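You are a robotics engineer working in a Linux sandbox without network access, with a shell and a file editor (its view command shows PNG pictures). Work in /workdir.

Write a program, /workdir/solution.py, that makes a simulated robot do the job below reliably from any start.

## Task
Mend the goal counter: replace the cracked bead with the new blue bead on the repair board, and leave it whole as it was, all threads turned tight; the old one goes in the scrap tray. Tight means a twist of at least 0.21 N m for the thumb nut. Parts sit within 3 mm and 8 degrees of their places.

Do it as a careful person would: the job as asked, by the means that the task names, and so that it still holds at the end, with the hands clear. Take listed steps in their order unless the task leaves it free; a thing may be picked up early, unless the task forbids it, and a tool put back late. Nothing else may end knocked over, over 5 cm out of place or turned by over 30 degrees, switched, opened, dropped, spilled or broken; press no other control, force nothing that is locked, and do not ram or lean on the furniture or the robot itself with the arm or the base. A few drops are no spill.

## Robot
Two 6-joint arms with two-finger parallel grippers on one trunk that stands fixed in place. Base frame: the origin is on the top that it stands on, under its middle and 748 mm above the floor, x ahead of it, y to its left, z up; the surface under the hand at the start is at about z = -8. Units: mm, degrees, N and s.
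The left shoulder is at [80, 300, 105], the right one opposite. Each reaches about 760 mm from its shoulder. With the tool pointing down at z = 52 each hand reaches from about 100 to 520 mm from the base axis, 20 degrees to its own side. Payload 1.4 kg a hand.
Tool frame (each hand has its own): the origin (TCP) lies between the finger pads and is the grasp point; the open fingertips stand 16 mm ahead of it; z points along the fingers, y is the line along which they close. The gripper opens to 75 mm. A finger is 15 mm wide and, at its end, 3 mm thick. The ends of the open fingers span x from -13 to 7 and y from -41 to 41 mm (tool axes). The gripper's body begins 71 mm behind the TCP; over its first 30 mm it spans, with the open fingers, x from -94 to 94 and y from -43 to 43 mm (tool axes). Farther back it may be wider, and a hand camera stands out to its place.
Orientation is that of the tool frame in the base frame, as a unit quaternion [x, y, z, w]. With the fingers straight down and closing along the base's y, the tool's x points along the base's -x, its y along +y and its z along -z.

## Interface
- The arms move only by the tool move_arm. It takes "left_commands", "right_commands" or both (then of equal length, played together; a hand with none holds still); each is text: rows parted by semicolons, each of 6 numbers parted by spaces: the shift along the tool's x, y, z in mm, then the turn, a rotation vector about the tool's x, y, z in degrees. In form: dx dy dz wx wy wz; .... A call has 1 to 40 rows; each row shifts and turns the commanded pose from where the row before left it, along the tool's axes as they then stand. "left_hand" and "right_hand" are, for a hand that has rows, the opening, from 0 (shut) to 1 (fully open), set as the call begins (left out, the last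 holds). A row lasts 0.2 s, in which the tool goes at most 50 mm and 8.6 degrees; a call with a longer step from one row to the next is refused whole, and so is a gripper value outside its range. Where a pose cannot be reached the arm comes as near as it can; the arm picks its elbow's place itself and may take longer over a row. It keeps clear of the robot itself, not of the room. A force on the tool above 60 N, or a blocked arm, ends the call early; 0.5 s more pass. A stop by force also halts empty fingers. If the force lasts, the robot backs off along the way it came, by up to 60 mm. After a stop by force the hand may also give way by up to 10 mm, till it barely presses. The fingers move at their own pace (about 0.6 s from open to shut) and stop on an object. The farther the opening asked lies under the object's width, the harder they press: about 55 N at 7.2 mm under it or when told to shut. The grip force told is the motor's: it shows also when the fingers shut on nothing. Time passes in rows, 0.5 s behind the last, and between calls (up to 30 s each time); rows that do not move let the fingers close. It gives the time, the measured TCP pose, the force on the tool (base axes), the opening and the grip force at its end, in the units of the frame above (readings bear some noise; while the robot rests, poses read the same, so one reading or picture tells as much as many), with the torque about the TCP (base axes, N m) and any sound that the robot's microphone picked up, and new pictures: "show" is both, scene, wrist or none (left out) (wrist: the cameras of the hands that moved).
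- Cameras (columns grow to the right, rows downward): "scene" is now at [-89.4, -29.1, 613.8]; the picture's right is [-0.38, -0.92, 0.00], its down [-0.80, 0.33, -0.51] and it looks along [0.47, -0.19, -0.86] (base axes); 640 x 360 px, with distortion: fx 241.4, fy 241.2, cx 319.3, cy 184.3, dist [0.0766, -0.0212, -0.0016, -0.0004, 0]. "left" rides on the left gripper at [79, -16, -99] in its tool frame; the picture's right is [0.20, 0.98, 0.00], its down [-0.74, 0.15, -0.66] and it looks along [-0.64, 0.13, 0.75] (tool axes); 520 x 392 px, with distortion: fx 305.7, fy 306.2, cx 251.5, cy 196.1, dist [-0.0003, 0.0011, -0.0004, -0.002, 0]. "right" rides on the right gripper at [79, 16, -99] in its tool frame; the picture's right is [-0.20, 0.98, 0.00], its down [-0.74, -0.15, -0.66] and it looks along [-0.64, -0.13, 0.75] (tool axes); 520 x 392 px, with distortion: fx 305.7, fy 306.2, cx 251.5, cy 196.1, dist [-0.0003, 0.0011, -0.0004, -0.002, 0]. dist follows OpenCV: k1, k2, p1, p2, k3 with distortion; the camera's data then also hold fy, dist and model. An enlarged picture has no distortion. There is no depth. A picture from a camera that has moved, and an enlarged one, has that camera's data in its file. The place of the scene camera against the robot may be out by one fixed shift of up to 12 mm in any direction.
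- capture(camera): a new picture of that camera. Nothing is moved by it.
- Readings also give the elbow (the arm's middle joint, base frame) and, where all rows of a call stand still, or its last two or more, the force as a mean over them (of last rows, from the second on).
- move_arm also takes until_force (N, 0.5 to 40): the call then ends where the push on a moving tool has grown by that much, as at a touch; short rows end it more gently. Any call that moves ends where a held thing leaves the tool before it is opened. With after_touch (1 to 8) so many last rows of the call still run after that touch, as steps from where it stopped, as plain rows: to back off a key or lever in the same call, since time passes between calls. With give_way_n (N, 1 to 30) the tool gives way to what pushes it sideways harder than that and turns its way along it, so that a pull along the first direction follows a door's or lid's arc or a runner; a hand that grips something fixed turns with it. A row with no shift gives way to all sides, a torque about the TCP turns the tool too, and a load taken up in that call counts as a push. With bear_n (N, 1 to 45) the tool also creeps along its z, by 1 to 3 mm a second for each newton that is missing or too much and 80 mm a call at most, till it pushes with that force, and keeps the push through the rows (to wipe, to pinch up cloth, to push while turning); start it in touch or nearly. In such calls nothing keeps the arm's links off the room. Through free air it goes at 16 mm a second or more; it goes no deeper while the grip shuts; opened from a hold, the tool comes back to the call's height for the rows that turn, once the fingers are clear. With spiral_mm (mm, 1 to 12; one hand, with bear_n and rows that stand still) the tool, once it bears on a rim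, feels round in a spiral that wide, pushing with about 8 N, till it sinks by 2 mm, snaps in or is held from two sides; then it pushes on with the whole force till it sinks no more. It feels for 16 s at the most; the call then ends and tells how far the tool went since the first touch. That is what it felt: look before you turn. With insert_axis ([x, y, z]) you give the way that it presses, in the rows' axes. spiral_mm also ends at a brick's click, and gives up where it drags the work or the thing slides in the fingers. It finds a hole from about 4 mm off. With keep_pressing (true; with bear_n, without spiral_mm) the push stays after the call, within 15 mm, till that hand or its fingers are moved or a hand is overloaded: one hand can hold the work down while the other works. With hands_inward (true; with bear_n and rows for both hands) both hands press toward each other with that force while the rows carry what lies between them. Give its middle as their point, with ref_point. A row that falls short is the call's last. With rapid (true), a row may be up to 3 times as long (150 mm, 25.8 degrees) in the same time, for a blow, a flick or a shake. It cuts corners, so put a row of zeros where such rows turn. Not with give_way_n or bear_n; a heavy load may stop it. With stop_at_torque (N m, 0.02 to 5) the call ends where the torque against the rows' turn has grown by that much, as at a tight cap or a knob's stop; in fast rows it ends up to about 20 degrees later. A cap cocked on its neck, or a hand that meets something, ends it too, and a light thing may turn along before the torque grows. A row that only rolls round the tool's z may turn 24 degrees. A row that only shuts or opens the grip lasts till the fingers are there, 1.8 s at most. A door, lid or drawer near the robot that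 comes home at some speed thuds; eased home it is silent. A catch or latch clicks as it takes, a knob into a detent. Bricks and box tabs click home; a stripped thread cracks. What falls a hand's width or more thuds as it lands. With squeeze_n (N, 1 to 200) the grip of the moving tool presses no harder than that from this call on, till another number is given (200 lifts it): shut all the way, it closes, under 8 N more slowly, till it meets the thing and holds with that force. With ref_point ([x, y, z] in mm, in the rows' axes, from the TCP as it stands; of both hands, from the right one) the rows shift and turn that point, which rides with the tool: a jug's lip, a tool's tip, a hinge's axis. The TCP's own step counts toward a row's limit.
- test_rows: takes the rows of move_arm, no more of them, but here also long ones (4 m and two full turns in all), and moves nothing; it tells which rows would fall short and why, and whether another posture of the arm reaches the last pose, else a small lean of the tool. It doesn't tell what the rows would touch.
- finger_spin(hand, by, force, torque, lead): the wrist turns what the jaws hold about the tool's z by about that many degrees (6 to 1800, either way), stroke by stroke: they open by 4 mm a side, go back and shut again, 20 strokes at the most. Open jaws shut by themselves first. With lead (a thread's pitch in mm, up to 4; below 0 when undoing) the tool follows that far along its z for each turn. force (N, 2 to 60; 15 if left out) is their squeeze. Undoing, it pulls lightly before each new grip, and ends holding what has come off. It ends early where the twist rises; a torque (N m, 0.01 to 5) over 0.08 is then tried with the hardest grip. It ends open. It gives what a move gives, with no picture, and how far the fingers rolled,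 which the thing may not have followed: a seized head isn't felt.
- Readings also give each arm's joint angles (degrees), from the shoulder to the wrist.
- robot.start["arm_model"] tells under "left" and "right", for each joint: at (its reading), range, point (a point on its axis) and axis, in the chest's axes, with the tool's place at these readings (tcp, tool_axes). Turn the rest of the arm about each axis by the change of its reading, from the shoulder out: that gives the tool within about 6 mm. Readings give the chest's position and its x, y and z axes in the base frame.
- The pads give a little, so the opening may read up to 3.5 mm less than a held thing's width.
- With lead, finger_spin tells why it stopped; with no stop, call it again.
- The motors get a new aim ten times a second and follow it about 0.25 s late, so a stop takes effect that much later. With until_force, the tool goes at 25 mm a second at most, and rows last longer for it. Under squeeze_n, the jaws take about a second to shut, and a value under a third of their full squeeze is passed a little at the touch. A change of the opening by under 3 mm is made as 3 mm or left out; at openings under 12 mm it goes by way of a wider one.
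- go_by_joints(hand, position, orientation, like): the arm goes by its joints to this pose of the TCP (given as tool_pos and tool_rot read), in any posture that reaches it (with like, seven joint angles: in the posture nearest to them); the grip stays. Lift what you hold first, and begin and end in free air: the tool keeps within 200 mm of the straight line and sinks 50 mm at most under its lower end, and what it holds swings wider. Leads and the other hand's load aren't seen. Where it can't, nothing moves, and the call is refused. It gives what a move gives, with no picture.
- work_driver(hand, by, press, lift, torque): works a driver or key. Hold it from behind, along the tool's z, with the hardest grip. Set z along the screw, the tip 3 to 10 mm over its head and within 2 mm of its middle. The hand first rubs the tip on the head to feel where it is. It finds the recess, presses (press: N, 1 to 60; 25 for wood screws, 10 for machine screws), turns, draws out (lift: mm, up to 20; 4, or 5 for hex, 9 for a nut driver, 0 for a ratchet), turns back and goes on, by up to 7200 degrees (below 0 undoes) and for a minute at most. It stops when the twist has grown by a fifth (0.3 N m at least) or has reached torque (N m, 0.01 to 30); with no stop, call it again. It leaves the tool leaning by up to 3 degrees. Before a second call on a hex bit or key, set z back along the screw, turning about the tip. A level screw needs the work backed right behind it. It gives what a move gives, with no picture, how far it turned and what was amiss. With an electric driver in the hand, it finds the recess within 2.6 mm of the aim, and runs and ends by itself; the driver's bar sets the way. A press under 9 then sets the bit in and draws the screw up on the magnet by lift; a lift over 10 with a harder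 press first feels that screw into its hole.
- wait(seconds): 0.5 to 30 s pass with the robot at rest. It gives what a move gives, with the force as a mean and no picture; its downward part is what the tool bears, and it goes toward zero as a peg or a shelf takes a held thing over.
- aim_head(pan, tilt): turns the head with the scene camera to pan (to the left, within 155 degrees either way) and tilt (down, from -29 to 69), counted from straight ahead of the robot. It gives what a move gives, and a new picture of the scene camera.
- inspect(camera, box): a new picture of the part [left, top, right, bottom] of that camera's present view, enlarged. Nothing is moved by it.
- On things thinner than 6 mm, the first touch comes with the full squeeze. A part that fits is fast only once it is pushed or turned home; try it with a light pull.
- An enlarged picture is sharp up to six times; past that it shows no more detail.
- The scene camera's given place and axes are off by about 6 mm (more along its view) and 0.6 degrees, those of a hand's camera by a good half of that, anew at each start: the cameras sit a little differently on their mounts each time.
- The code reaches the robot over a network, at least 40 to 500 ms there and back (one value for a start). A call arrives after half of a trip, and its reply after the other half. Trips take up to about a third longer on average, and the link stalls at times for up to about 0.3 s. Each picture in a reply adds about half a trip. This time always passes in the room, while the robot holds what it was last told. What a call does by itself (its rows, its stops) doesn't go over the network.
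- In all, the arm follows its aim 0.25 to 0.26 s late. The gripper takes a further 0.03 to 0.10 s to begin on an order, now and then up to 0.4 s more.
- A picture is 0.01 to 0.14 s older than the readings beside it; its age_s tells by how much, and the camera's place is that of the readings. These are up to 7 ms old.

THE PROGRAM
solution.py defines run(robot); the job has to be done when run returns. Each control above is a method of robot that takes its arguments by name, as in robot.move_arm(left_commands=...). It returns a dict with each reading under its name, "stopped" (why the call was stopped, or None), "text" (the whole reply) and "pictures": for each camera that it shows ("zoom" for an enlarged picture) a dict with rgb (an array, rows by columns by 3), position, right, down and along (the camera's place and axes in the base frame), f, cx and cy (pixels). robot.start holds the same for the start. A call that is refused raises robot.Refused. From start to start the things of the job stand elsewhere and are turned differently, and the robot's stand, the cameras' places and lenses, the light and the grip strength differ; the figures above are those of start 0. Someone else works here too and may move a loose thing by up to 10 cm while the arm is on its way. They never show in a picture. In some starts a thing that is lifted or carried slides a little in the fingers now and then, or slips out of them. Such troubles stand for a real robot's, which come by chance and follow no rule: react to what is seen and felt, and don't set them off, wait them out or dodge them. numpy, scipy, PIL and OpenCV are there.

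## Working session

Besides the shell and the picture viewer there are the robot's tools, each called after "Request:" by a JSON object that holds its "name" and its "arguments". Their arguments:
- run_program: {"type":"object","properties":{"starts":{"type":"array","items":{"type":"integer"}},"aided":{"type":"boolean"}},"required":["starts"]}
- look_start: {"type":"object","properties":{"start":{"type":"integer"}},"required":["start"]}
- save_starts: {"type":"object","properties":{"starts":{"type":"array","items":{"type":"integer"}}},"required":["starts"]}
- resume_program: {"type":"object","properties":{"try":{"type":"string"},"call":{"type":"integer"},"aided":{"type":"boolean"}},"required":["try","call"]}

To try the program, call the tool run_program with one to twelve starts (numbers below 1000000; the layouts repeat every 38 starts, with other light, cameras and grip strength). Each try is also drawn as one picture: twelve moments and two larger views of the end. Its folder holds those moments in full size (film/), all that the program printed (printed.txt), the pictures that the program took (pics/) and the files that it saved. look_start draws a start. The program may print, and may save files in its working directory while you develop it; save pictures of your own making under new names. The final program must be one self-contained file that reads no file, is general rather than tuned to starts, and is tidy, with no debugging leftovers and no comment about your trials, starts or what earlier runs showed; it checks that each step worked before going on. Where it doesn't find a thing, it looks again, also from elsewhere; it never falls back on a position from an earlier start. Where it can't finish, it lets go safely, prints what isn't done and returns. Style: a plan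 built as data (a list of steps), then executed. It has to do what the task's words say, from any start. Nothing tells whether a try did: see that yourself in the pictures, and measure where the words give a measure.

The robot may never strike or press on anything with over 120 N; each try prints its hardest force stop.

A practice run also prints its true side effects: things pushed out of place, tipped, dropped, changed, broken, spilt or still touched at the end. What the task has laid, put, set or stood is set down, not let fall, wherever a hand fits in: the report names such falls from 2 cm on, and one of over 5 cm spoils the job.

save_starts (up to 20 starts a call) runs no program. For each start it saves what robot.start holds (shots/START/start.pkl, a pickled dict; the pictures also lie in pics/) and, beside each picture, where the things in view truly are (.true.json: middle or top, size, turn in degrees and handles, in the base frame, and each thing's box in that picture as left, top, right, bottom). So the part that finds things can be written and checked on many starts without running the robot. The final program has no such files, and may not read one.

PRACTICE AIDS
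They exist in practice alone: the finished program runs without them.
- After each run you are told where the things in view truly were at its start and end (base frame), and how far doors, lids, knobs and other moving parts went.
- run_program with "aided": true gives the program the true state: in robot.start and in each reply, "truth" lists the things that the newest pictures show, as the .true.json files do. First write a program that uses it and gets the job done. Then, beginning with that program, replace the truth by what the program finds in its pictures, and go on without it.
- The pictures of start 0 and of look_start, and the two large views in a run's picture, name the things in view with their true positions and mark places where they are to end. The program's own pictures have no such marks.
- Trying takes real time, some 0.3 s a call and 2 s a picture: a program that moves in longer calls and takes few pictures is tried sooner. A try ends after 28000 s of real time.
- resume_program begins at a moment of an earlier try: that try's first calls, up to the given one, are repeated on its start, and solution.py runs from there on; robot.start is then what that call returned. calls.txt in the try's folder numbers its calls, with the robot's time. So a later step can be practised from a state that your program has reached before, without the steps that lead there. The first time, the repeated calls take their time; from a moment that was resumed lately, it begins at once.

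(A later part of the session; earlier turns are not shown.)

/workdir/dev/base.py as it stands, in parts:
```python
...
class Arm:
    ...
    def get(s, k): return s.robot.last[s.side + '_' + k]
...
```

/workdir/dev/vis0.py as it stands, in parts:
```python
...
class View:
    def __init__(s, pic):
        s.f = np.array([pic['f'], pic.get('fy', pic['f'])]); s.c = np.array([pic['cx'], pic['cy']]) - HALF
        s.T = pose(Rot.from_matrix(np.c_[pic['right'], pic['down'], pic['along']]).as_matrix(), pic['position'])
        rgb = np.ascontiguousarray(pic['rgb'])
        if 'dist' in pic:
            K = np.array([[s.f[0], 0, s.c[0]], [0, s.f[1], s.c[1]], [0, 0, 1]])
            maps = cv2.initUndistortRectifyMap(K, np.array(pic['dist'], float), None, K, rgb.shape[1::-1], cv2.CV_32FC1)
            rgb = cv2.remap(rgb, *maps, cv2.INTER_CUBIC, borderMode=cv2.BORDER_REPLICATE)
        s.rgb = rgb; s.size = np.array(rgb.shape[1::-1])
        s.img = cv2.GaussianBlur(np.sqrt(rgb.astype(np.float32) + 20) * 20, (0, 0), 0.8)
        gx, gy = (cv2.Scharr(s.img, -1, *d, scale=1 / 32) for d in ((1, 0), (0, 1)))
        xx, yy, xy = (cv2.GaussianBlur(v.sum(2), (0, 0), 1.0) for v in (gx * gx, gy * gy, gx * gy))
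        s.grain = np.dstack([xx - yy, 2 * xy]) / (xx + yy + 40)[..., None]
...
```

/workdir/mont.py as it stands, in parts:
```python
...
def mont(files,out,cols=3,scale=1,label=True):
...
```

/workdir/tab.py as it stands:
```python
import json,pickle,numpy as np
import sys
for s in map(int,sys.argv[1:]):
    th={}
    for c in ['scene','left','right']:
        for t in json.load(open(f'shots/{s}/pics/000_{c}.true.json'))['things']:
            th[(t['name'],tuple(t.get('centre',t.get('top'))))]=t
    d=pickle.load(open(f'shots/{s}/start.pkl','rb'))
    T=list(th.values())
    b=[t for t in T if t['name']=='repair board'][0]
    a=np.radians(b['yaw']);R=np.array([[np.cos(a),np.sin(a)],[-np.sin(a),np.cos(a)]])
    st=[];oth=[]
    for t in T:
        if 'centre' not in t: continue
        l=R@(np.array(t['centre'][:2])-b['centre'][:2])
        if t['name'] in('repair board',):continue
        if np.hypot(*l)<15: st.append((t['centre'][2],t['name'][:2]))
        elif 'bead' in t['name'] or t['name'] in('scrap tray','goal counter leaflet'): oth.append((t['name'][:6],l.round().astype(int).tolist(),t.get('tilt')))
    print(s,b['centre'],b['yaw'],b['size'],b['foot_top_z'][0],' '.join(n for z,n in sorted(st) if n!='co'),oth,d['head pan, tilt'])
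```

View /workdir/start0/pics/000_scene.png

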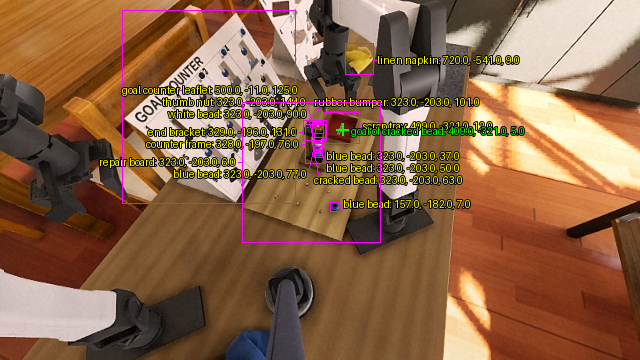

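```bash
cd /workdir && ls runs/009_start4 runs/009_start4/pics | head -80; cat dev/e7.py; cat dev/e5.py; cat mont.py; python3 tab.py $(seq 0 37)
```

```text
runs/009_start4:
calls.txt
film
film.png
log.pkl
pics
printed.txt
solution.py

runs/009_start4/pics:
000_left.json
000_left.png
000_right.json
000_right.png
000_scene.json
000_scene.png
003_left.json
003_left.png
004_zoom.json
004_zoom.png
005_left.json
005_left.png
007_zoom.json
007_zoom.png
008_left.json
008_left.png
009_zoom.json
009_zoom.png
010_left.json
010_left.png
012_zoom.json
012_zoom.png
013_zoom.json
013_zoom.png
014_zoom.json
014_zoom.png
015_left.json
015_left.png
016_zoom.json
016_zoom.png
017_zoom.json
017_zoom.png
018_zoom.json
018_zoom.png
019_left.json
019_left.png
021_zoom.json
021_zoom.png
022_zoom.json
022_zoom.png
023_zoom.json
023_zoom.png
024_left.json
024_left.png
025_zoom.json
025_zoom.png
026_zoom.json
026_zoom.png
027_zoom.json
027_zoom.png
028_left.json
028_left.png
030_zoom.json
030_zoom.png
031_zoom.json
031_zoom.png
032_zoom.json
032_zoom.png
033_left.json
033_left.png
034_zoom.json
034_zoom.png
035_left.json
035_left.png
036_zoom.json
036_zoom.png
038_left.json
038_left.png
039_zoom.json
039_zoom.png
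def run(robot):
    robot = Rec(robot)
    try:
        A = FArm(robot, 'left')
        p = A.cp.copy()
        A.go([p[0], p[1], 165], att(0, 8)); A.go([p[0], p[1], 235], att(0, 30), hand=1)
        A.move(np.array([340, 380, 200.]), att(15, 25))
        q0 = A.ch.ik(A.cp, A.cR, A.q()); rng = np.random.default_rng(0)
        d = np.array([.5, 1, 1.1, .85, .85, .8])
        sg = np.array([1, 1, -1, 1, -1, 1])
        pats = {
         'runup': [-np.array([1, 1, 1, -1, -1, 1]) * (2 * d + 1) * t for t in (1, 1, 1, .75, .5, .25, 0)],
         'fast': [sg * d * a * (-1) ** i for i, a in enumerate(np.linspace(2.2, 0.6, 14))],
         'fastsmall': [sg * d * a * (-1) ** i for i, a in enumerate(np.linspace(1.5, 0.8, 10))],
         'slow': [sg * d * a * (-1) ** (i // 2) for i, a in enumerate(np.linspace(1.5, 0.5, 20))],
         'fastlong': [sg * d * a * (-1) ** i for i, a in enumerate(np.linspace(2.2, 0.6, 30))],
        }
        for name, pat in pats.items():
            for i in range(12):
                q = q0 + rng.normal(0, 0.4, 6); rows = []
                for o in pat + [0]: rows += A.rows(*A.ch.fk(q + o), step=48, astep=8.4)
                A.send(rows + [np.zeros(6)] * 2)
                mark('sw', pat=name, qc=q, q=A.qm(), e=A.err()[0])
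    finally:
        dump()
def run(robot):
    robot = Rec(robot)
    try:
        b = truth(robot.start, 'repair board')[0]
        s = b['size'][0] / 460; c = np.array(b['centre'][:2] + [b['foot_top_z'][0] + 9.5 * s]); B = Rz(b['yaw'])
        side = 'left' if c[1] > -30 else 'right'; sg = 1 if side == 'left' else -1
        A = FArm(robot, side)
        az = lambda p: np.degrees(np.arctan2(p[1] - 300 * sg, p[0] - 60))
        p = A.cp.copy()
        A.go([p[0], p[1], 165], att(0, 8)); A.go([p[0], p[1], 235], att(az(p), 30), hand=1)
        rng = np.random.default_rng(1)
        top = 158 * s
        def shot(): robot.inspect(camera=side, box=[110, 0, 400, 219])
        n = 0
        while n < 22:
            dy = rng.uniform(-55, 55); back = rng.uniform(0, 100); lat = rng.uniform(-40, 40)
            y = az(c) + dy
            try: A.move(c + Rz(y) @ [-back, lat, top + rng.uniform(38, 50)], att(y, rng.uniform(14, 30)))
            except AssertionError: continue
            shot(); n += 1
        y = az(c)
        A.move(c + Rz(y) @ [-70, 0, top + 45], att(y, 22)); shot()
        for z, dy, t in ((150, 0, 20), (120, 30, 20), (90, 35, 15), (80, 0, 10), (90, -35, 15), (130, -30, 20), (160, 0, 20), (top + 45, 0, 22)):
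            A.move(c + Rz(y + dy) @ [-70, 0, z], att(y + dy, t)); robot.inspect(camera=side, box=[70, 30, 440, 309])
        p = c + Rz(y) @ [-20, 0, top + 42]
        for i in range(24):
            A.move(p + rng.normal(0, 1.5, 3) * (1, 2, 1), att(y, 22)); shot()
    finally:
        dump()
import sys,cv2,numpy as np
def mont(files,out,cols=3,scale=1,label=True):
    ims=[cv2.imread(f) if isinstance(f,str) else f for f in files]
    h=max(i.shape[0] for i in ims);w=max(i.shape[1] for i in ims)
    rows=(len(ims)+cols-1)//cols
    M=np.zeros((rows*h,cols*w,3),np.uint8)
    for k,i in enumerate(ims):
        i=i.copy()
        if label and isinstance(files[k],str): cv2.putText(i,files[k].split('/')[-1][:-4],(3,14),0,0.5,(0,255,255),1)
        M[k//cols*h:k//cols*h+i.shape[0],k%cols*w:k%cols*w+i.shape[1]]=i
    if scale!=1: M=cv2.resize(M,None,fx=scale,fy=scale,interpolation=cv2.INTER_AREA if scale<1 else cv2.INTER_CUBIC)
    cv2.imwrite(out,M)
if __name__=='__main__':
    mont(sys.argv[4:],sys.argv[1],int(sys.argv[2]),float(sys.argv[3]))
0 [323.0, -203.0, 6.0] -43.0 [439.0, 286.0, 28.0] -8.0 bl bl cr bl wh ru en th [('blue b', [-136, -98], 0), ('scrap ', [143, -28], 0), ('goal c', [-1, 261], 0)] [-22.4, 59.5]
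1 [335.0, 343.0, 13.0] -94.0 [435.0, 284.0, 27.0] -1.0 ru bl bl cr bl wh ru en th [('scrap ', [141, -28], 0), ('goal c', [-11, 264], 0)] [36.1, 48.3]
2 [336.0, -179.0, 14.0] -39.0 [462.0, 301.0, 29.0] 0.0 bl bl cr bl wh ru en th [('blue b', [-198, -67], 0), ('scrap ', [150, -30], 0), ('goal c', [-2, 265], 0)] [-19.1, 58.6]
3 [312.0, 108.0, 11.0] -89.0 [455.0, 297.0, 29.0] -4.0 bl bl cr bl wh ru en th [('blue b', [-88, -40], 0), ('goal c', [-15, 273], 0), ('scrap ', [1, -123], 0)] [-11.6, 56.1]
4 [344.0, 190.0, 8.0] -91.0 [431.0, 281.0, 27.0] -5.0 bl bl cr bl wh ru en th [('blue b', [-102, -45], 0), ('goal c', [-14, 263], 0), ('scrap ', [142, -28], 0)] [24.7, 58.0]
5 [324.0, 387.0, 10.0] -85.0 [441.0, 288.0, 28.0] -4.0 bl bl cr bl wh ru en th [('blue b', [-72, -81], 0), ('scrap ', [144, -29], 0)] [24.6, 49.6]
6 [279.0, 278.0, 10.0] -92.0 [428.0, 279.0, 27.0] -4.0 bl bl cr bl wh ru en th [('goal c', [13, 268], 0), ('scrap ', [139, -28], 0)] [17.5, 53.9]
7 [323.0, 118.0, 11.0] -87.0 [497.0, 324.0, 31.0] -4.0 bl bl cr bl wh ru en th [('blue b', [-191, -97], 0), ('goal c', [-1, 269], 0), ('scrap ', [23, -105], 0)] [24.2, 54.8]
8 [355.0, -99.0, 14.0] -42.0 [474.0, 309.0, 30.0] -1.0 bl bl cr bl wh ru en th [('blue b', [-134, 22], 0), ('scrap ', [155, -30], 0), ('goal c', [-7, 275], 0)] [-0.7, 43.1]
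9 [333.0, 326.0, 9.0] -92.0 [479.0, 312.0, 30.0] -6.0 bl bl cr bl wh ru en th [('blue b', [-115, 21], 0), ('scrap ', [156, -33], 0), ('goal c', [2, 269], 0)] [25.4, 45.3]
10 [278.0, 350.0, 14.0] -83.0 [439.0, 286.0, 28.0] 0.0 bl bl cr bl wh ru en th [('goal c', [8, 266], 0), ('scrap ', [143, -29], 0)] [32.9, 45.0]
11 [372.0, 257.0, 5.0] -95.0 [451.0, 294.0, 28.0] -9.0 bl bl cr bl wh ru en th [('blue b', [-196, -39], 0), ('scrap ', [148, -28], 0)] [5.7, 57.2]
12 [287.0, -164.0, 6.0] -92.0 [483.0, 315.0, 30.0] -9.0 bl bl cr bl wh ru en th [('blue b', [-116, -24], 0), ('scrap ', [157, -32], 0), ('goal c', [3, 273], 0)] [-22.7, 53.9]
13 [343.0, 234.0, 15.0] -94.0 [482.0, 315.0, 30.0] -1.0 bl bl cr bl wh ru en th [('blue b', [-186, -44], 0), ('goal c', [-8, 271], 0), ('scrap ', [158, -32], 0)] [41.9, 55.0]
14 [343.0, 181.0, 14.0] -93.0 [440.0, 287.0, 28.0] 0.0 bl bl cr bl wh ru en th [('blue b', [-106, -130], 0), ('goal c', [-73, 262], 0), ('scrap ', [144, -28], 0)] [38.3, 61.8]
15 [348.0, 351.0, 13.0] -91.0 [494.0, 322.0, 31.0] -3.0 ru bl bl cr bl wh ru en th [('scrap ', [109, -1], 0), ('goal c', [17, 273], 0)] [50.8, 42.3]
16 [320.0, -206.0, 10.0] -46.0 [478.0, 312.0, 30.0] -5.0 bl bl cr bl wh ru en th [('blue b', [-97, -130], 0), ('scrap ', [155, -31], 0), ('goal c', [0, 271], 0)] [-37.0, 60.5]
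17 [352.0, 345.0, 11.0] -96.0 [437.0, 285.0, 28.0] -3.0 ru bl bl cr bl wh ru en th [('blue b', [-88, -22], 0), ('goal c', [19, 276], 0), ('scrap ', [-26, -138], 0)] [53.0, 48.7]
18 [273.0, 3.0, 6.0] -97.0 [453.0, 296.0, 29.0] -9.0 bl bl cr bl wh ru en th [('blue b', [-84, 24], 0), ('goal c', [-18, 275], 0)] [0.6, 58.6]
19 [315.0, 352.0, 11.0] -89.0 [438.0, 285.0, 28.0] -3.0 bl bl cr bl wh ru en th [('scrap ', [143, -29], 0), ('goal c', [-1, 267], 0)] [41.9, 51.2]
20 [329.0, 347.0, 9.0] -93.0 [480.0, 313.0, 30.0] -6.0 bl bl cr bl wh ru en [('blue b', [-173, -125], 0), ('goal c', [-6, 274], 0), ('scrap ', [-36, -100], 0)] [58.3, 49.3]
21 [329.0, 288.0, 4.0] -91.0 [430.0, 280.0, 27.0] -10.0 bl bl cr bl wh ru th [('goal c', [-34, 270], 0), ('scrap ', [26, -93], 0)] [11.9, 58.2]
22 [328.0, 346.0, 6.0] -92.0 [481.0, 314.0, 30.0] -9.0 bl bl cr bl wh ru en th [('blue b', [62, 14], 0), ('goal c', [-2, 269], 0), ('scrap ', [2, -94], 0)] [44.4, 51.8]
23 [317.0, 58.0, 14.0] -95.0 [468.0, 305.0, 30.0] 0.0 bl bl cr bl wh ru en th [('blue b', [76, 33], 0), ('scrap ', [6, -110], 0), ('goal c', [0, 270], 0)] [15.5, 58.4]
24 [351.0, 144.0, 11.0] -97.0 [428.0, 279.0, 27.0] -3.0 bl bl cr bl wh ru en th [('blue b', [-89, 32], 0), ('goal c', [26, 269], 0), ('scrap ', [139, -28], 0)] [-8.5, 49.4]
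25 [319.0, 255.0, 11.0] -93.0 [434.0, 283.0, 27.0] -3.0 bl bl cr bl wh ru en th [('goal c', [-18, 269], 0), ('scrap ', [141, -29], 0)] [15.7, 50.0]
26 [327.0, -193.0, 12.0] -46.0 [440.0, 287.0, 28.0] -2.0 bl bl cr bl wh ru en th [('blue b', [-147, -54], 0), ('scrap ', [143, -29], 0), ('goal c', [-24, 264], 0)] [-25.9, 49.0]
27 [279.0, 413.0, 5.0] -90.0 [429.0, 279.0, 27.0] -8.0 bl bl cr bl wh ru en th [('blue b', [-133, -18], 0), ('scrap ', [-26, -103], 0), ('goal c', [-69, 271], 0)] [58.1, 43.6]
28 [283.0, 398.0, 13.0] -92.0 [481.0, 313.0, 30.0] -3.0 bl bl cr bl wh ru en th [('blue b', [-130, -153], 0), ('scrap ', [156, -32], 0)] [60.4, 50.6]
29 [326.0, 399.0, 11.0] -91.0 [462.0, 301.0, 29.0] -4.0 bl bl cr bl wh ru en th [('blue b', [-154, 7], 0), ('scrap ', [151, -30], 0)] [61.7, 60.5]
30 [308.0, 196.0, 9.0] -89.0 [449.0, 293.0, 28.0] -6.0 bl bl cr bl wh ru en th [('blue b', [-133, 14], 0), ('goal c', [33, 265], 0), ('scrap ', [147, -30], 0)] [42.4, 57.6]
31 [365.0, 263.0, 13.0] -93.0 [484.0, 316.0, 31.0] -2.0 ru bl bl cr bl wh ru en th [('blue b', [65, 6], 0), ('scrap ', [158, -31], 0)] [11.6, 58.6]
32 [362.0, 272.0, 5.0] -92.0 [453.0, 295.0, 29.0] -10.0 bl bl cr bl wh ru en th [('blue b', [-179, -119], 0), ('scrap ', [148, -30], 0)] [51.7, 44.7]
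33 [363.0, -137.0, 9.0] -87.0 [435.0, 284.0, 27.0] -5.0 ru bl bl cr bl wh ru en th [('blue b', [71, 46], 0), ('scrap ', [142, -29], 0), ('goal c', [-59, 267], 0)] [-34.4, 52.8]
34 [328.0, 198.0, 11.0] -92.0 [435.0, 284.0, 27.0] -3.0 bl bl cr bl wh ru en th [('blue b', [-74, -111], 0), ('goal c', [1, 270], 0), ('scrap ', [142, -28], 0)] [2.7, 62.6]
35 [354.0, 77.0, 11.0] -93.0 [441.0, 287.0, 28.0] -3.0 bl bl cr bl wh ru en th [('blue b', [-55, 43], 0), ('scrap ', [29, -102], 0), ('goal c', [-9, 274], 0)] [-7.9, 61.5]
36 [335.0, 202.0, 8.0] -90.0 [479.0, 312.0, 30.0] -7.0 bl bl cr bl wh ru en th [('blue b', [-71, -43], 0), ('goal c', [1, 270], 0), ('scrap ', [156, -32], 0)] [10.1, 43.1]
37 [286.0, 43.0, 10.0] -90.0 [425.0, 277.0, 27.0] -3.0 bl bl cr bl wh ru en th [('blue b', [-61, 38], 0), ('goal c', [7, 269], 0), ('scrap ', [-2, -101], 0)] [-25.7, 65.1]
```

```bash
cd /workdir && P=runs/009_start4/pics; python3 mont.py /tmp/m.png 3 1 $P/003_left.png $P/010_left.png $P/012_zoom.png $P/015_left.png $P/019_left.png $P/024_left.png $P/028_left.png $P/033_left.png $P/038_left.png; cat shots/4/*.true.json 2>/dev/null | head -c 600; ls shots/4 shots/4/* | head
```

```text
shots/4/start.pkl

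shots/4:
pics
start.pkl

shots/4/pics:
000_left.json
000_left.png
000_left.true.json
```

View /tmp/m.png

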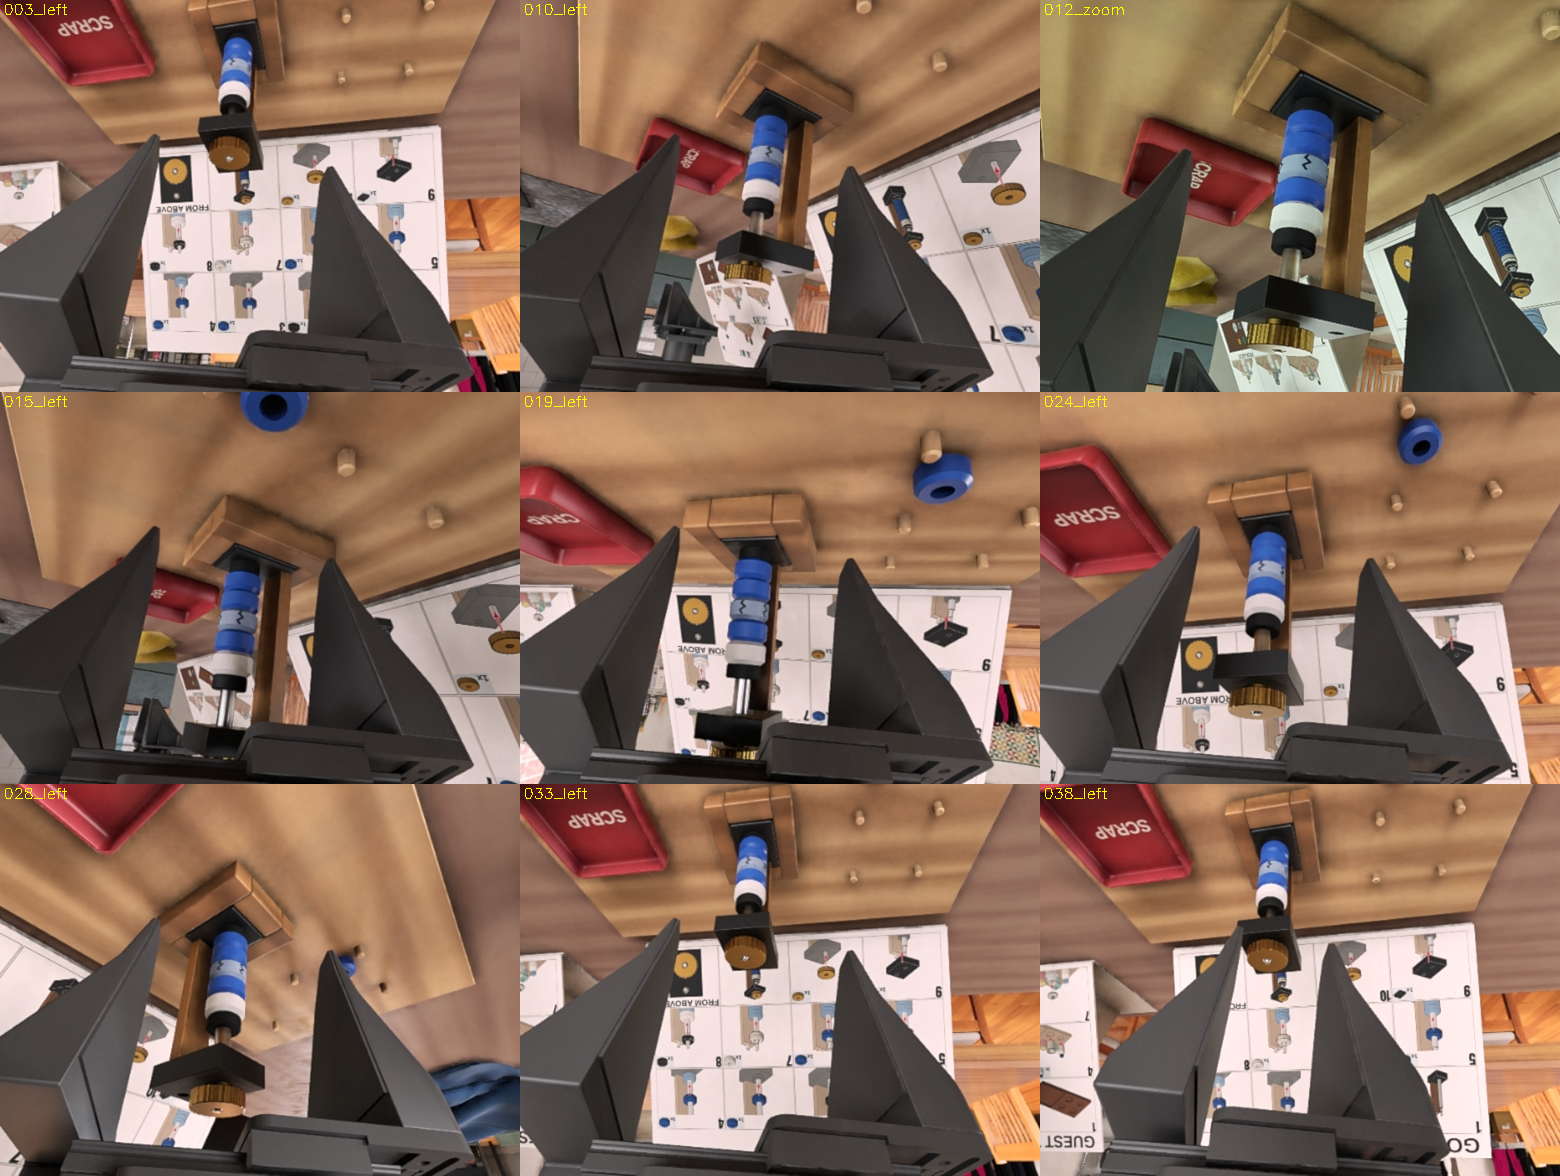

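```bash
cd /workdir && ls runs/009_start4/pics | tail -40 | grep png | tr '\n' ' '; cat runs/009_start4/calls.txt | tail -25 | cut -c1-150; cat t2.py | head -60; python3 - <<'E'
import cv2,sys
sys.path.insert(0,'.')
from mont import mont
ims=[]
for k in (0,1,2,3,5,6):
    im=cv2.imread(f'shots/{k}/pics/000_left.png'); ims.append(cv2.resize(im[110:300,70:420],None,fx=2,fy=2,interpolation=cv2.INTER_CUBIC))
mont(ims,'/tmp/m.png',2)
E
```

```text
024_left.png 025_zoom.png 026_zoom.png 027_zoom.png 028_left.png 030_zoom.png 031_zoom.png 032_zoom.png 033_left.png 034_zoom.png 035_left.png 036_zoom.png 038_left.png 039_zoom.png 040_left.png 041_zoom.png 042_left.png 043_zoom.png 044_left.png 046_zoom.png 16 14.7 s inspect
17 17.1 s move_arm
18 17.4 s inspect
19 17.7 s inspect
20 17.9 s inspect
21 19.5 s move_arm
22 19.7 s inspect
23 20.0 s inspect
24 20.2 s inspect
25 23.0 s move_arm
26 23.2 s inspect
27 23.4 s inspect
28 23.7 s inspect
29 26.5 s move_arm
30 26.7 s inspect
31 27.9 s move_arm
32 28.2 s inspect
33 29.3 s move_arm
34 29.5 s inspect
35 30.7 s move_arm
36 31.0 s inspect
37 32.2 s move_arm
38 32.4 s inspect
39 33.7 s move_arm
40 34.0 s inspect
for f in ('base','kin','vis0','cad'): exec(open(f'dev/{f}.py').read())
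np.set_printoptions(precision=2,suppress=True,linewidth=200,sign=' ',floatmode='fixed')
out=pickle.load(open('dev/err.pkl','rb'))
def skew(v): return np.cross(np.eye(3),v)
for run,(o,X,st,side,B) in out.items():
    ch=Chain(st,side);print(run)
    rows=[]
    for m in o:
        p,R,J=ch.fk(m['q1'],True);J=np.radians(J);J[3:]=np.degrees(J[3:])
        y=np.r_[m['E'][:3,3]-m['N'][:3,3],np.degrees(Rot.from_matrix(m['E'][:3,:3]@m['N'][:3,:3].T).as_rotvec())]
        Z=np.zeros((3,3));d=p-B[:3,3]-[0,0,180]
        q=np.radians(m['q1']);dq=np.radians(m['q1']-o[-1]['q1'])
        F=dict(shift=np.eye(6)[:,:3],wrot=np.eye(6)[:,3:],cam=np.vstack([R,Z]),crot=np.vstack([Z,R]),joint=J,play=J*m['sg'],scale=np.r_[d+R@X[:3,3],0,0,0][:,None]/100,
           yaw=np.r_[np.radians(np.cross([0,0,1],d)),0,0,1][:,None],gain=J*dq,quad=J*dq**2,lin=np.vstack([np.kron(np.eye(3),d/100),np.zeros((3,9))]),rlin=np.vstack([np.zeros((3,9)),np.kron(np.eye(3),d/100)]))
        rows.append((y,F))
    for keys in (['shift','wrot'],['shift','wrot','cam','crot','scale','play'],['shift','wrot','cam','crot','scale','play','lin'],['shift','wrot','cam','crot','scale','play','lin','rlin'],['shift','yaw','joint','cam','crot','scale','play'],['shift','yaw','joint','cam','crot','scale','play','gain'],['shift','yaw','joint','cam','crot','scale','play','wrot'],['shift','yaw','joint','cam','crot','scale','play','wrot','gain']):
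        w=np.tile([1,1,1,3,3,3],len(rows))
        A=np.vstack([np.hstack([F[k] for k in keys]) for y,F in rows]);Y=np.concatenate([y for y,F in rows])
        x=np.linalg.solve(A.T@(A*w[:,None]**2)+0.03*np.eye(A.shape[1]),A.T@(Y*w**2))
        r=(Y-A@x).reshape(-1,6)[:32]
        print(' '.join(keys[2:]).ljust(45),np.sqrt((r**2).mean(0)))
        if keys[-1]=='wrot' and len(keys)>2:
            i=0
            for k in keys: n=F[k].shape[1];print('   ',k,x[i:i+n],end='');i+=n
            print()
```

View /tmp/m.png

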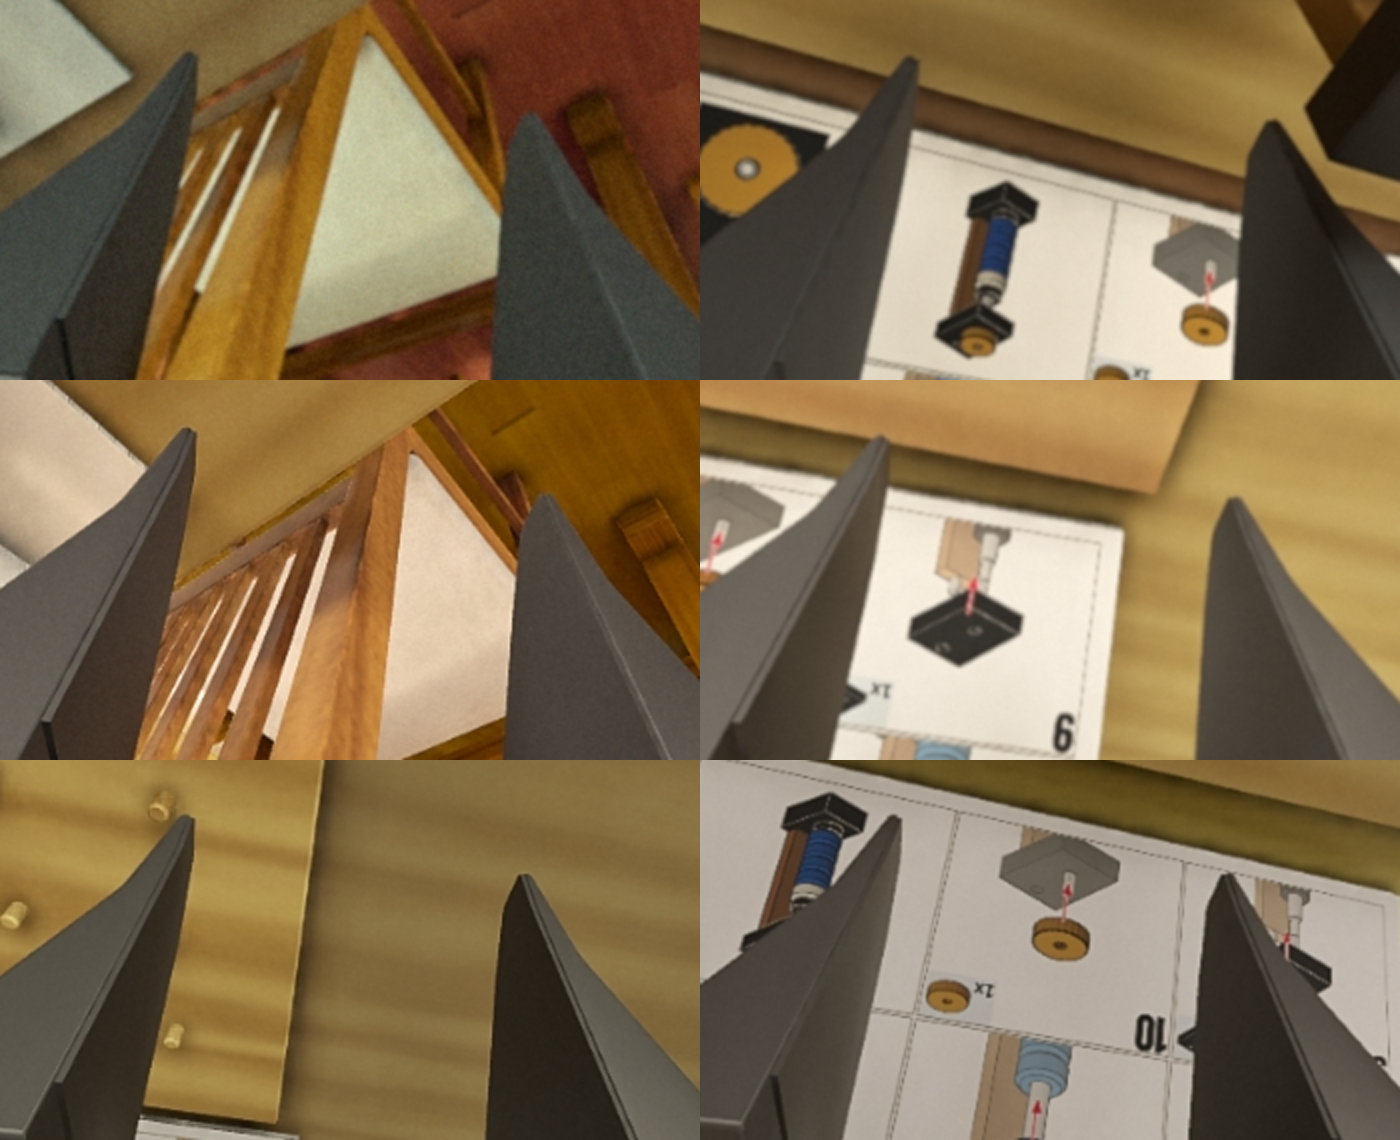

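```bash
mkdir -p /workdir/src && cd /workdir && cat > src/a_geom.py <<'E'
"""Mend the goal counter: swap its cracked bead for the new one and close it up again.

Everything is measured in the board frame: the origin lies on the board under the
rod, y points from the rod to the post, z up. Lengths are mm, angles degrees.
"""
from collections import namedtuple
from itertools import product

import cv2
import numpy as np
from scipy.spatial import ConvexHull
from scipy.spatial.transform import Rotation


class Trouble(Exception):
    """A step did not work out."""


# ---------------------------------------------------------------- geometry

def turn(vector):
    return Rotation.from_rotvec(np.radians(vector)).as_matrix()


def turn_of(R):
    return np.degrees(Rotation.from_matrix(R).as_rotvec())


def pose(R=np.eye(3), p=(0, 0, 0)):
    T = np.eye(4)
    T[:3, :3], T[:3, 3] = R, p
    return T


def shift(x=0.0, y=0.0, z=0.0):
    return pose(p=(x, y, z))


def spin(yaw, about=(0, 0, 0)):
    """A turn round the vertical through a point."""
    R = turn([0, 0, yaw])
    return pose(R, about - R @ about)


def step(x):
    """The pose of a shift and a rotation vector."""
    return pose(turn(x[3:]), x[:3])


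def step_of(T):
    return np.r_[T[:3, 3], turn_of(T[:3, :3])]


def inv(T):
    return pose(T[:3, :3].T, -T[:3, :3].T @ T[:3, 3])


def apply(T, points):
    return np.asarray(points, float) @ T[:3, :3].T + T[:3, 3]


def carry_steps(T):
    """Maps a small step in the frame T to the same motion in the frame that T is given in."""
    R = T[:3, :3]
    return np.block([[R, np.radians(np.cross(T[:3, 3], R.T).T)], [np.zeros((3, 3)), R]])


def blend(A, B, t):
    R = A[:3, :3] @ turn(t * turn_of(A[:3, :3].T @ B[:3, :3]))
    return pose(R, A[:3, 3] + t * (B[:3, 3] - A[:3, 3]))


def unit(v):
    return v / (np.linalg.norm(v, axis=-1, keepdims=True) + 1e-12)


def bearing(v):
    return np.degrees(np.arctan2(v[1], v[0]))


def wrap(angle, period=360):
    return (angle + period / 2) % period - period / 2


def lean_of(T):
    return np.degrees(np.arccos(np.clip(T[2, 2], -1, 1)))


def attitude(yaw, tilt):
    """Fingers down, tipped forward by tilt toward the bearing yaw; they close level."""
    return turn([0, 0, yaw]) @ turn([0, 180 - tilt, 0])


def yaw_tilt(T):
    yaw = wrap(bearing(T[:3, 1]) - 90)
    ahead = turn([0, 0, -yaw]) @ T[:3, 2]
    return yaw, np.degrees(np.arctan2(ahead[0], -ahead[2]))


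E
cat > src/b_vision.py <<'E'
# ---------------------------------------------------------------- fitting shapes to pictures

class Shape:
    """Points on a thing's edges, and the convex solids that can hide them."""

    def __init__(self):
        self.points, self.tangents, self.walls, self.solids = [], [], [], []

    def solid(self, corners):
        self.solids.append(np.unique(ConvexHull(corners).equations.round(4), axis=0))
        return self

    def line(self, a, b, n):
        a, b = np.array(a, float), np.array(b, float)
        self.points.append(a + np.outer((np.arange(n) + 1) / (n + 1), b - a))
        self.tangents.append(np.tile(unit(b - a), (n, 1)))
        return self

    def box(self, xs, ys, zs, n=(14, 18, 5)):
        for i, j in product((0, 1), repeat=2):
            self.line((xs[0], ys[i], zs[j]), (xs[1], ys[i], zs[j]), n[0])
            self.line((xs[i], ys[0], zs[j]), (xs[i], ys[1], zs[j]), n[1])
            self.line((xs[i], ys[j], zs[0]), (xs[i], ys[j], zs[1]), n[2])
        return self.solid(list(product(xs, ys, zs)))

    def ring(self, r, z, at=(0, 0), n=36):
        a = np.arange(n) * 2 * np.pi / n
        self.points.append(np.c_[at[0] + r * np.cos(a), at[1] + r * np.sin(a), 0 * a + z])
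        self.tangents.append(np.c_[-np.sin(a), np.cos(a), 0 * a])
        return self

    def lathe(self, profile, at=(0, 0), n=36, m=5):
        """An upright round solid, from (radius, height) pairs."""
        for r, z in profile:
            self.ring(r, z, at, n)
        for (r0, z0), (r1, z1) in zip(profile, profile[1:]):
            if r0 == r1:
                self.walls.append((np.array(at, float), r0, np.linspace(z0, z1, m + 2)[1:-1]))
        return self.solid(np.vstack(self.points[-len(profile):]))

    def add(self, other, T=np.eye(4)):
        """Take in another shape, which stands upright at T."""
        R, p = T[:3, :3], T[:3, 3]
        self.points += [apply(T, points) for points in other.points]
        self.tangents += [tangents @ R.T for tangents in other.tangents]
        self.walls += [(R[:2, :2] @ at + p[:2], r, z + p[2]) for at, r, z in other.walls]
        self.solids += [faces @ inv(T) for faces in other.solids]
        return self

    def edges(self, eye):
        points, tangents = list(self.points), list(self.tangents)
        for at, r, z in self.walls:
            d = eye[:2] - at
            for sign in (1, -1):
                a = np.arctan2(d[1], d[0]) + sign * np.arccos(min(1, r / np.hypot(*d)))
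                points.append(np.c_[np.tile(at + [r * np.cos(a), r * np.sin(a)], (len(z), 1)), z])
                tangents.append(np.tile([0, 0, 1.0], (len(z), 1)))
        return np.vstack(points), np.vstack(tangents)

    def hides(self, eye, points, grow=-0.08):
        hidden = np.zeros(len(points), bool)
        for faces in self.solids:
            slope = (points - eye) @ faces[:, :3].T
            cut = (grow - faces[:, :3] @ eye - faces[:, 3]) / np.where(abs(slope) < 1e-9, 1e-9, slope)
            hidden |= np.where(slope < 0, cut, 0).max(1) < np.where(slope >= 0, cut, 1).min(1)
        return hidden


Fit = namedtuple("Fit", "T ways weight quality count")


class View:
    """An undistorted picture. Poses of things are given in the camera's frame."""

    def __init__(self, picture):
        self.f = np.array([picture["f"], picture.get("fy", picture["f"])])
        self.c = np.array([picture["cx"], picture["cy"]]) - 0.5
        axes = np.c_[picture["right"], picture["down"], picture["along"]]
        self.T = pose(turn(turn_of(axes)), picture["position"])
        self.rgb = np.ascontiguousarray(picture["rgb"])
        self.size = np.array(self.rgb.shape[1::-1])
        if "dist" in picture:
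            K = np.array([[self.f[0], 0, self.c[0]], [0, self.f[1], self.c[1]], [0, 0, 1]])
            maps = cv2.initUndistortRectifyMap(K, np.array(picture["dist"], float), None, K,
                                               self.rgb.shape[1::-1], cv2.CV_32FC1)
            self.rgb = cv2.remap(self.rgb, *maps, cv2.INTER_CUBIC, borderMode=cv2.BORDER_REPLICATE)
        self.image = cv2.GaussianBlur(20 * np.sqrt(self.rgb.astype(np.float32) + 20), (0, 0), 0.8)
        gx, gy = (cv2.Scharr(self.image, -1, *order, scale=1 / 32) for order in ((1, 0), (0, 1)))
        xx, yy, xy = (cv2.GaussianBlur(v.sum(2), (0, 0), 1.0) for v in (gx * gx, gy * gy, gx * gy))
        self.grain = cv2.GaussianBlur(np.dstack([xx - yy, 2 * xy]) / (xx + yy + 40)[..., None], (0, 0), 1.0)
        self.screens = []

    def pixels(self, points):
        return self.c + self.f * points[..., :2] / np.maximum(points[..., 2:], 1)

    def ray(self, uv):
        return np.r_[(uv - self.c) / self.f, 1]

    def inside(self, uv, margin=3):
        return ((uv > margin) & (uv < self.size - 1 - margin)).all(-1)

    def shows(self, points, margin=3):
        """Which points lie in the picture, with none of the screens (shape, pose, growth) before them."""
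        ok = (points[:, 2] > 20) & self.inside(self.pixels(points), margin)
        for shape, T, grow in self.screens:
            ok[ok] = ~shape.hides(inv(T)[:3, 3], apply(inv(T), points[ok]), grow)
        return ok

    def outline(self, shape, T, margin=3):
        """The visible edge points: pixels, normals, and how a step of the shape moves the pixels."""
        eye, R = inv(T)[:3, 3], T[:3, :3]
        points, tangents = shape.edges(eye)
        ok = self.shows(apply(T, points), margin)
        ok[ok] = ~shape.hides(eye, points[ok])
        points, seen = points[ok], apply(T, points[ok])
        slope = (R[None, :2] - (seen[:, :2] / seen[:, 2:])[:, :, None] * R[2]) * (self.f / seen[:, 2:])[:, :, None]
        along = unit(np.einsum("nij,nj->ni", slope, tangents[ok]))
        motion = np.concatenate([slope, np.radians(np.cross(points[:, None], slope))], axis=2)
        return self.pixels(seen), np.c_[-along[:, 1], along[:, 0]], motion

    def votes(self, uv, normals, reach):
        """How well the picture's grain follows the edges, for every shift within reach."""
        straight, slanted = (np.pad(self.grain[..., i], 2 * reach) for i in (0, 1))
        total = np.zeros((2 * reach + 1,) * 2, np.float32)
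        ok = self.inside(uv, 1 - reach)
        for (u, v), (a, b) in zip(np.rint(uv[ok]).astype(int) + reach, normals[ok].astype(np.float32)):
            window = np.s_[v:v + 2 * reach + 1, u:u + 2 * reach + 1]
            total += (a * a - b * b) * straight[window] + 2 * a * b * slanted[window]
        return total

    def seek(self, uv, normals, reach):
        """The distance to the likeliest edge along each normal, and that edge's clearness."""
        steps = np.arange(-int(reach) - 3, int(reach) + 4, dtype=np.float32)
        profile = 0
        for side in range(-2, 3):
            grid = (uv + side * normals[:, ::-1] * [1, -1])[:, None] + steps[:, None] * normals[:, None]
            profile = profile + cv2.remap(self.image, grid.astype(np.float32), None, cv2.INTER_LINEAR,
                                          borderMode=cv2.BORDER_REPLICATE) / 5
        slope = np.linalg.norm(profile[:, 2:] - profile[:, :-2], axis=2) / 2
        a, b, c = slope[:, :-2], slope[:, 1:-1], slope[:, 2:]
        at = steps[2:-2] + (0.5 * (a - c) / np.minimum(a - 2 * b + c, -1e-3)).clip(-0.5, 0.5)
        clear = ((b >= a) & (b > c) & (b > 1.5)) * b * b / (b * b + 36)
        best = np.arange(len(uv)), (clear * np.exp(-(at / reach) ** 2)).argmax(1)
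        return at[best], clear[best]

    def search(self, shape, T, slack):
        """Slide the outline over the picture; gives the best score and the amounts of slack it takes."""
        motion = self.outline(shape, T, -40)[2]
        if len(motion) < 8:
            return 0.0, np.zeros(slack.shape[1])
        spread = motion.mean(0) @ slack
        solve = spread.T @ np.linalg.inv(spread @ spread.T + np.eye(2))
        reach = int(np.clip(3.5 * np.linalg.norm(spread, 2), 4, 90))
        uv, normals, _ = self.outline(shape, T, -reach)
        grid = np.dstack(np.meshgrid(*[np.arange(-reach, reach + 1)] * 2)) @ solve.T
        score = self.votes(uv, normals, reach) / (1 + ((grid ** 2).sum(2) / 25) ** 2)
        return score.max(), grid[np.unravel_index(score.argmax(), score.shape)]

    def fit(self, shape, T0, slack, ways=None):
        """Fit a shape near T0. The columns of slack are the steps by which it may well be off."""
        if ways is None:
            ways = self.search(shape, T0, slack)[1]
        prior = np.eye(len(ways))
        for reach in (7, 5, 4, 3, 2, 1.5, 1.5):
            uv, normals, motion = self.outline(shape, T0 @ step(slack @ ways))
            if len(uv) < 8:
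                return Fit(T0, 0 * ways, 0 * prior, 0.0, 0)
            gap, clear = self.seek(uv, normals, reach)
            J, change = np.einsum("ni,nij->nj", normals, motion) @ slack, 0 * ways
            for _ in range(4):
                agree = clear / (1 + ((gap - J @ change) / (0.35 * reach)) ** 2) ** 2
                weight = J.T @ (J * agree[:, None])
                change = np.linalg.solve(weight + prior, J.T @ (agree * gap) - ways)
            ways = ways + change
        return Fit(T0 @ step(slack @ ways), ways, weight, agree.mean(), len(uv))


E
cat > dev/tools.py <<'E'
import pickle,glob,sys,time,json,os
sys.path.insert(0,'/workdir')
from mont import mont
np.set_printoptions(precision=2,suppress=True,linewidth=200,sign=' ',floatmode='fixed')
def draw(view, shape, T, k=2, im=None, col=(0, 255, 0)):
    if im is None: im = cv2.resize(view.rgb[..., ::-1], None, fx=k, fy=k, interpolation=cv2.INTER_CUBIC)
    for u in (view.outline(shape, T)[0] + .5) * k - .5: cv2.circle(im, tuple(np.rint(u * 8).astype(int)), 7, col, -1, cv2.LINE_AA, 3)
    return im
def tool_pose(r, side): return pose(Rotation.from_quat(r[side + '_tool_rot']).as_matrix(), r[side + '_tool_pos'])
E
cat > t.py <<'E'
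for f in ('src/a_geom','src/b_vision','dev/tools'): exec(open(f+'.py').read())
D=dict(zt=13.5,zf=13.5,xn0=5,xn1=8.5,f0=-6,f1=-19,f2=-25,f3=-33,f4=-39,f5=-46,t0=2,t1=5,t2=10,t3=20,z1=-15)
def build(d,w=75):
    S=Shape()
    for sg in (1,-1):
        xn=lambda z: d['xn0']+(d['xn1']-d['xn0'])*(14-z)/66
        far=[(d['xn0'],0,d['zt']),(d['f0'],0,d['zf']),(d['f1'],0,0),(d['f2'],0,-10),(d['f3'],0,-20),(d['f4'],0,-30),(d['f5'],0,-40)]
        out=[(d['xn0'],0,d['zt']),(d['xn0'],d['t0'],d['zt']),(xn(d['z1']),d['t1'],d['z1']),(xn(-28),d['t2'],-28),(xn(-52),d['t3'],-52)]
        for P,N in ((far,(6,8,6,6,6,6)),(out,(2,16,8,12))):
            P=[(x,sg*(w/2+y),z) for x,y,z in P]
            for a,b,n in zip(P,P[1:],N): S.line(a,b,n)
    return S
V=[]
for f in sorted(glob.glob('shots/*/start.pkl')):
    st=pickle.load(open(f,'rb'))
    for side in ('left','right'):
        v=View(st['pictures'][side]); v.T0=inv(v.T)@tool_pose(st,side); v.w=st[side+'_width']; v.ways=None; v.name=f+side; v.side=side; V.append(v)
print(len(V), sorted(set(v.w for v in V)))
L=np.diag([2.5]*3+[.4]*3); keys=list(D)
for it in range(8):
    S=build(D); SS=[build(dict(D,**{k:D[k]+.01})) for k in keys]; H=np.eye(len(keys)); b=np.zeros(len(keys))
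    for v in V:
        if it in (0,4):
            c=[]
            for dz in (-2,-1,0,1,2):
                u=np.r_[v.T0[2,:3]*dz*1.1,0,0,0]; sc,w=v.search(S,v.T0@step(L@u),L); c.append((sc,w+u))
            v.ways=max(c,key=lambda x:x[0])[1]
        F=v.F=v.fit(S,v.T0,L,v.ways); v.ways=F.ways
        if F.quality<0.25: continue
        uv,n,m=v.outline(S,F.T,-1e4); d,w=v.seek(uv,n,3); W=w/(1+(d/1.5)**2)**2*v.inside(uv)
        J=np.einsum('ni,nij->nj',n,m)@L
        K=np.array([((v.outline(s2,F.T,-1e4)[0]-uv)*n).sum(1)/.01 for s2 in SS]).T
        A=np.linalg.inv(J.T@(J*W[:,None])+np.eye(6)); C=K.T@(J*W[:,None])
        H+=K.T@(K*W[:,None])-C@A@C.T; b+=K.T@(W*d)-C@A@(J.T@(W*d)-F.ways)
    for k,x in zip(keys,np.linalg.solve(H,b)): D[k]+=x
    Q=np.array([v.F.quality for v in V]); U=np.array([L@v.ways for v in V])[Q>.3]
    print(' '.join('%s=%.2f'%(k,D[k]) for k in keys), np.percentile(Q,[0,10,50,90]))
print(np.sqrt(np.diag(np.linalg.inv(H))))
print(U.mean(0),U.std(0),np.abs(U).max(0))
for side in ('left','right'): print(side,np.mean([L@v.ways for v in V if v.side==side and v.F.quality>.3],0))
o=np.argsort(Q)
mont([draw(V[i],S,V[i].F.T)[200:700,40:1000] for i in (o[0],o[3],o[50],o[-1])],'/tmp/m.png',2,0.8)
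E
time python3 t.py
```

```text
116 [74.9, 75.0, 75.1]
zt=14.05 zf=14.56 xn0=6.05 xn1=10.56 f0=-5.19 f1=-17.88 f2=-24.49 f3=-31.24 f4=-37.72 f5=-44.58 t0=2.18 t1=5.75 t2=9.95 t3=19.08 z1=-15.11 [ 0.32  0.39  0.45  0.48]
zt=14.11 zf=14.86 xn0=6.21 xn1=11.37 f0=-4.79 f1=-17.71 f2=-24.29 f3=-30.85 f4=-37.42 f5=-44.10 t0=2.37 t1=5.91 t2=9.83 t3=17.95 z1=-15.92 [ 0.42  0.53  0.62  0.67]
zt=14.03 zf=14.89 xn0=6.25 xn1=11.58 f0=-4.67 f1=-17.64 f2=-24.18 f3=-30.72 f4=-37.28 f5=-43.88 t0=2.42 t1=5.92 t2=9.77 t3=17.73 z1=-16.18 [ 0.47  0.62  0.71  0.78]
zt=13.99 zf=14.88 xn0=6.26 xn1=11.66 f0=-4.63 f1=-17.60 f2=-24.14 f3=-30.66 f4=-37.23 f5=-43.80 t0=2.45 t1=5.92 t2=9.74 t3=17.66 z1=-16.26 [ 0.48  0.62  0.71  0.78]
zt=13.97 zf=14.88 xn0=6.26 xn1=11.69 f0=-4.61 f1=-17.59 f2=-24.13 f3=-30.64 f4=-37.21 f5=-43.77 t0=2.46 t1=5.92 t2=9.73 t3=17.64 z1=-16.29 [ 0.48  0.62  0.71  0.78]
zt=13.96 zf=14.88 xn0=6.26 xn1=11.70 f0=-4.60 f1=-17.58 f2=-24.12 f3=-30.64 f4=-37.21 f5=-43.76 t0=2.46 t1=5.92 t2=9.73 t3=17.63 z1=-16.29 [ 0.48  0.62  0.71  0.78]
zt=13.96 zf=14.88 xn0=6.26 xn1=11.70 f0=-4.60 f1=-17.58 f2=-24.12 f3=-30.63 f4=-37.20 f5=-43.75 t0=2.46 t1=5.92 t2=9.72 t3=17.63 z1=-16.30 [ 0.48  0.62  0.71  0.78]
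zt=13.96 zf=14.88 xn0=6.26 xn1=11.70 f0=-4.59 f1=-17.58 f2=-24.11 f3=-30.63 f4=-37.20 f5=-43.75 t0=2.46 t1=5.92 t2=9.72 t3=17.63 z1=-16.30 [ 0.48  0.62  0.71  0.78]
[ 0.21  0.21  0.20  0.23  0.23  0.24  0.23  0.23  0.23  0.25  0.03  0.04  0.10  0.13  0.25]
[ 0.02  0.40  0.13 -0.05  0.02 -0.02] [ 2.94  2.00  3.13  0.63  0.16  0.23] [ 6.51  6.35  6.60  1.14  0.39  0.55]
left [ 0.71  0.44  0.13 -0.65  0.04  0.19]
right [-0.66  0.35  0.12  0.54 -0.00 -0.22]
real	0m11.401s
user	0m10.976s
sys	0m0.723s
```

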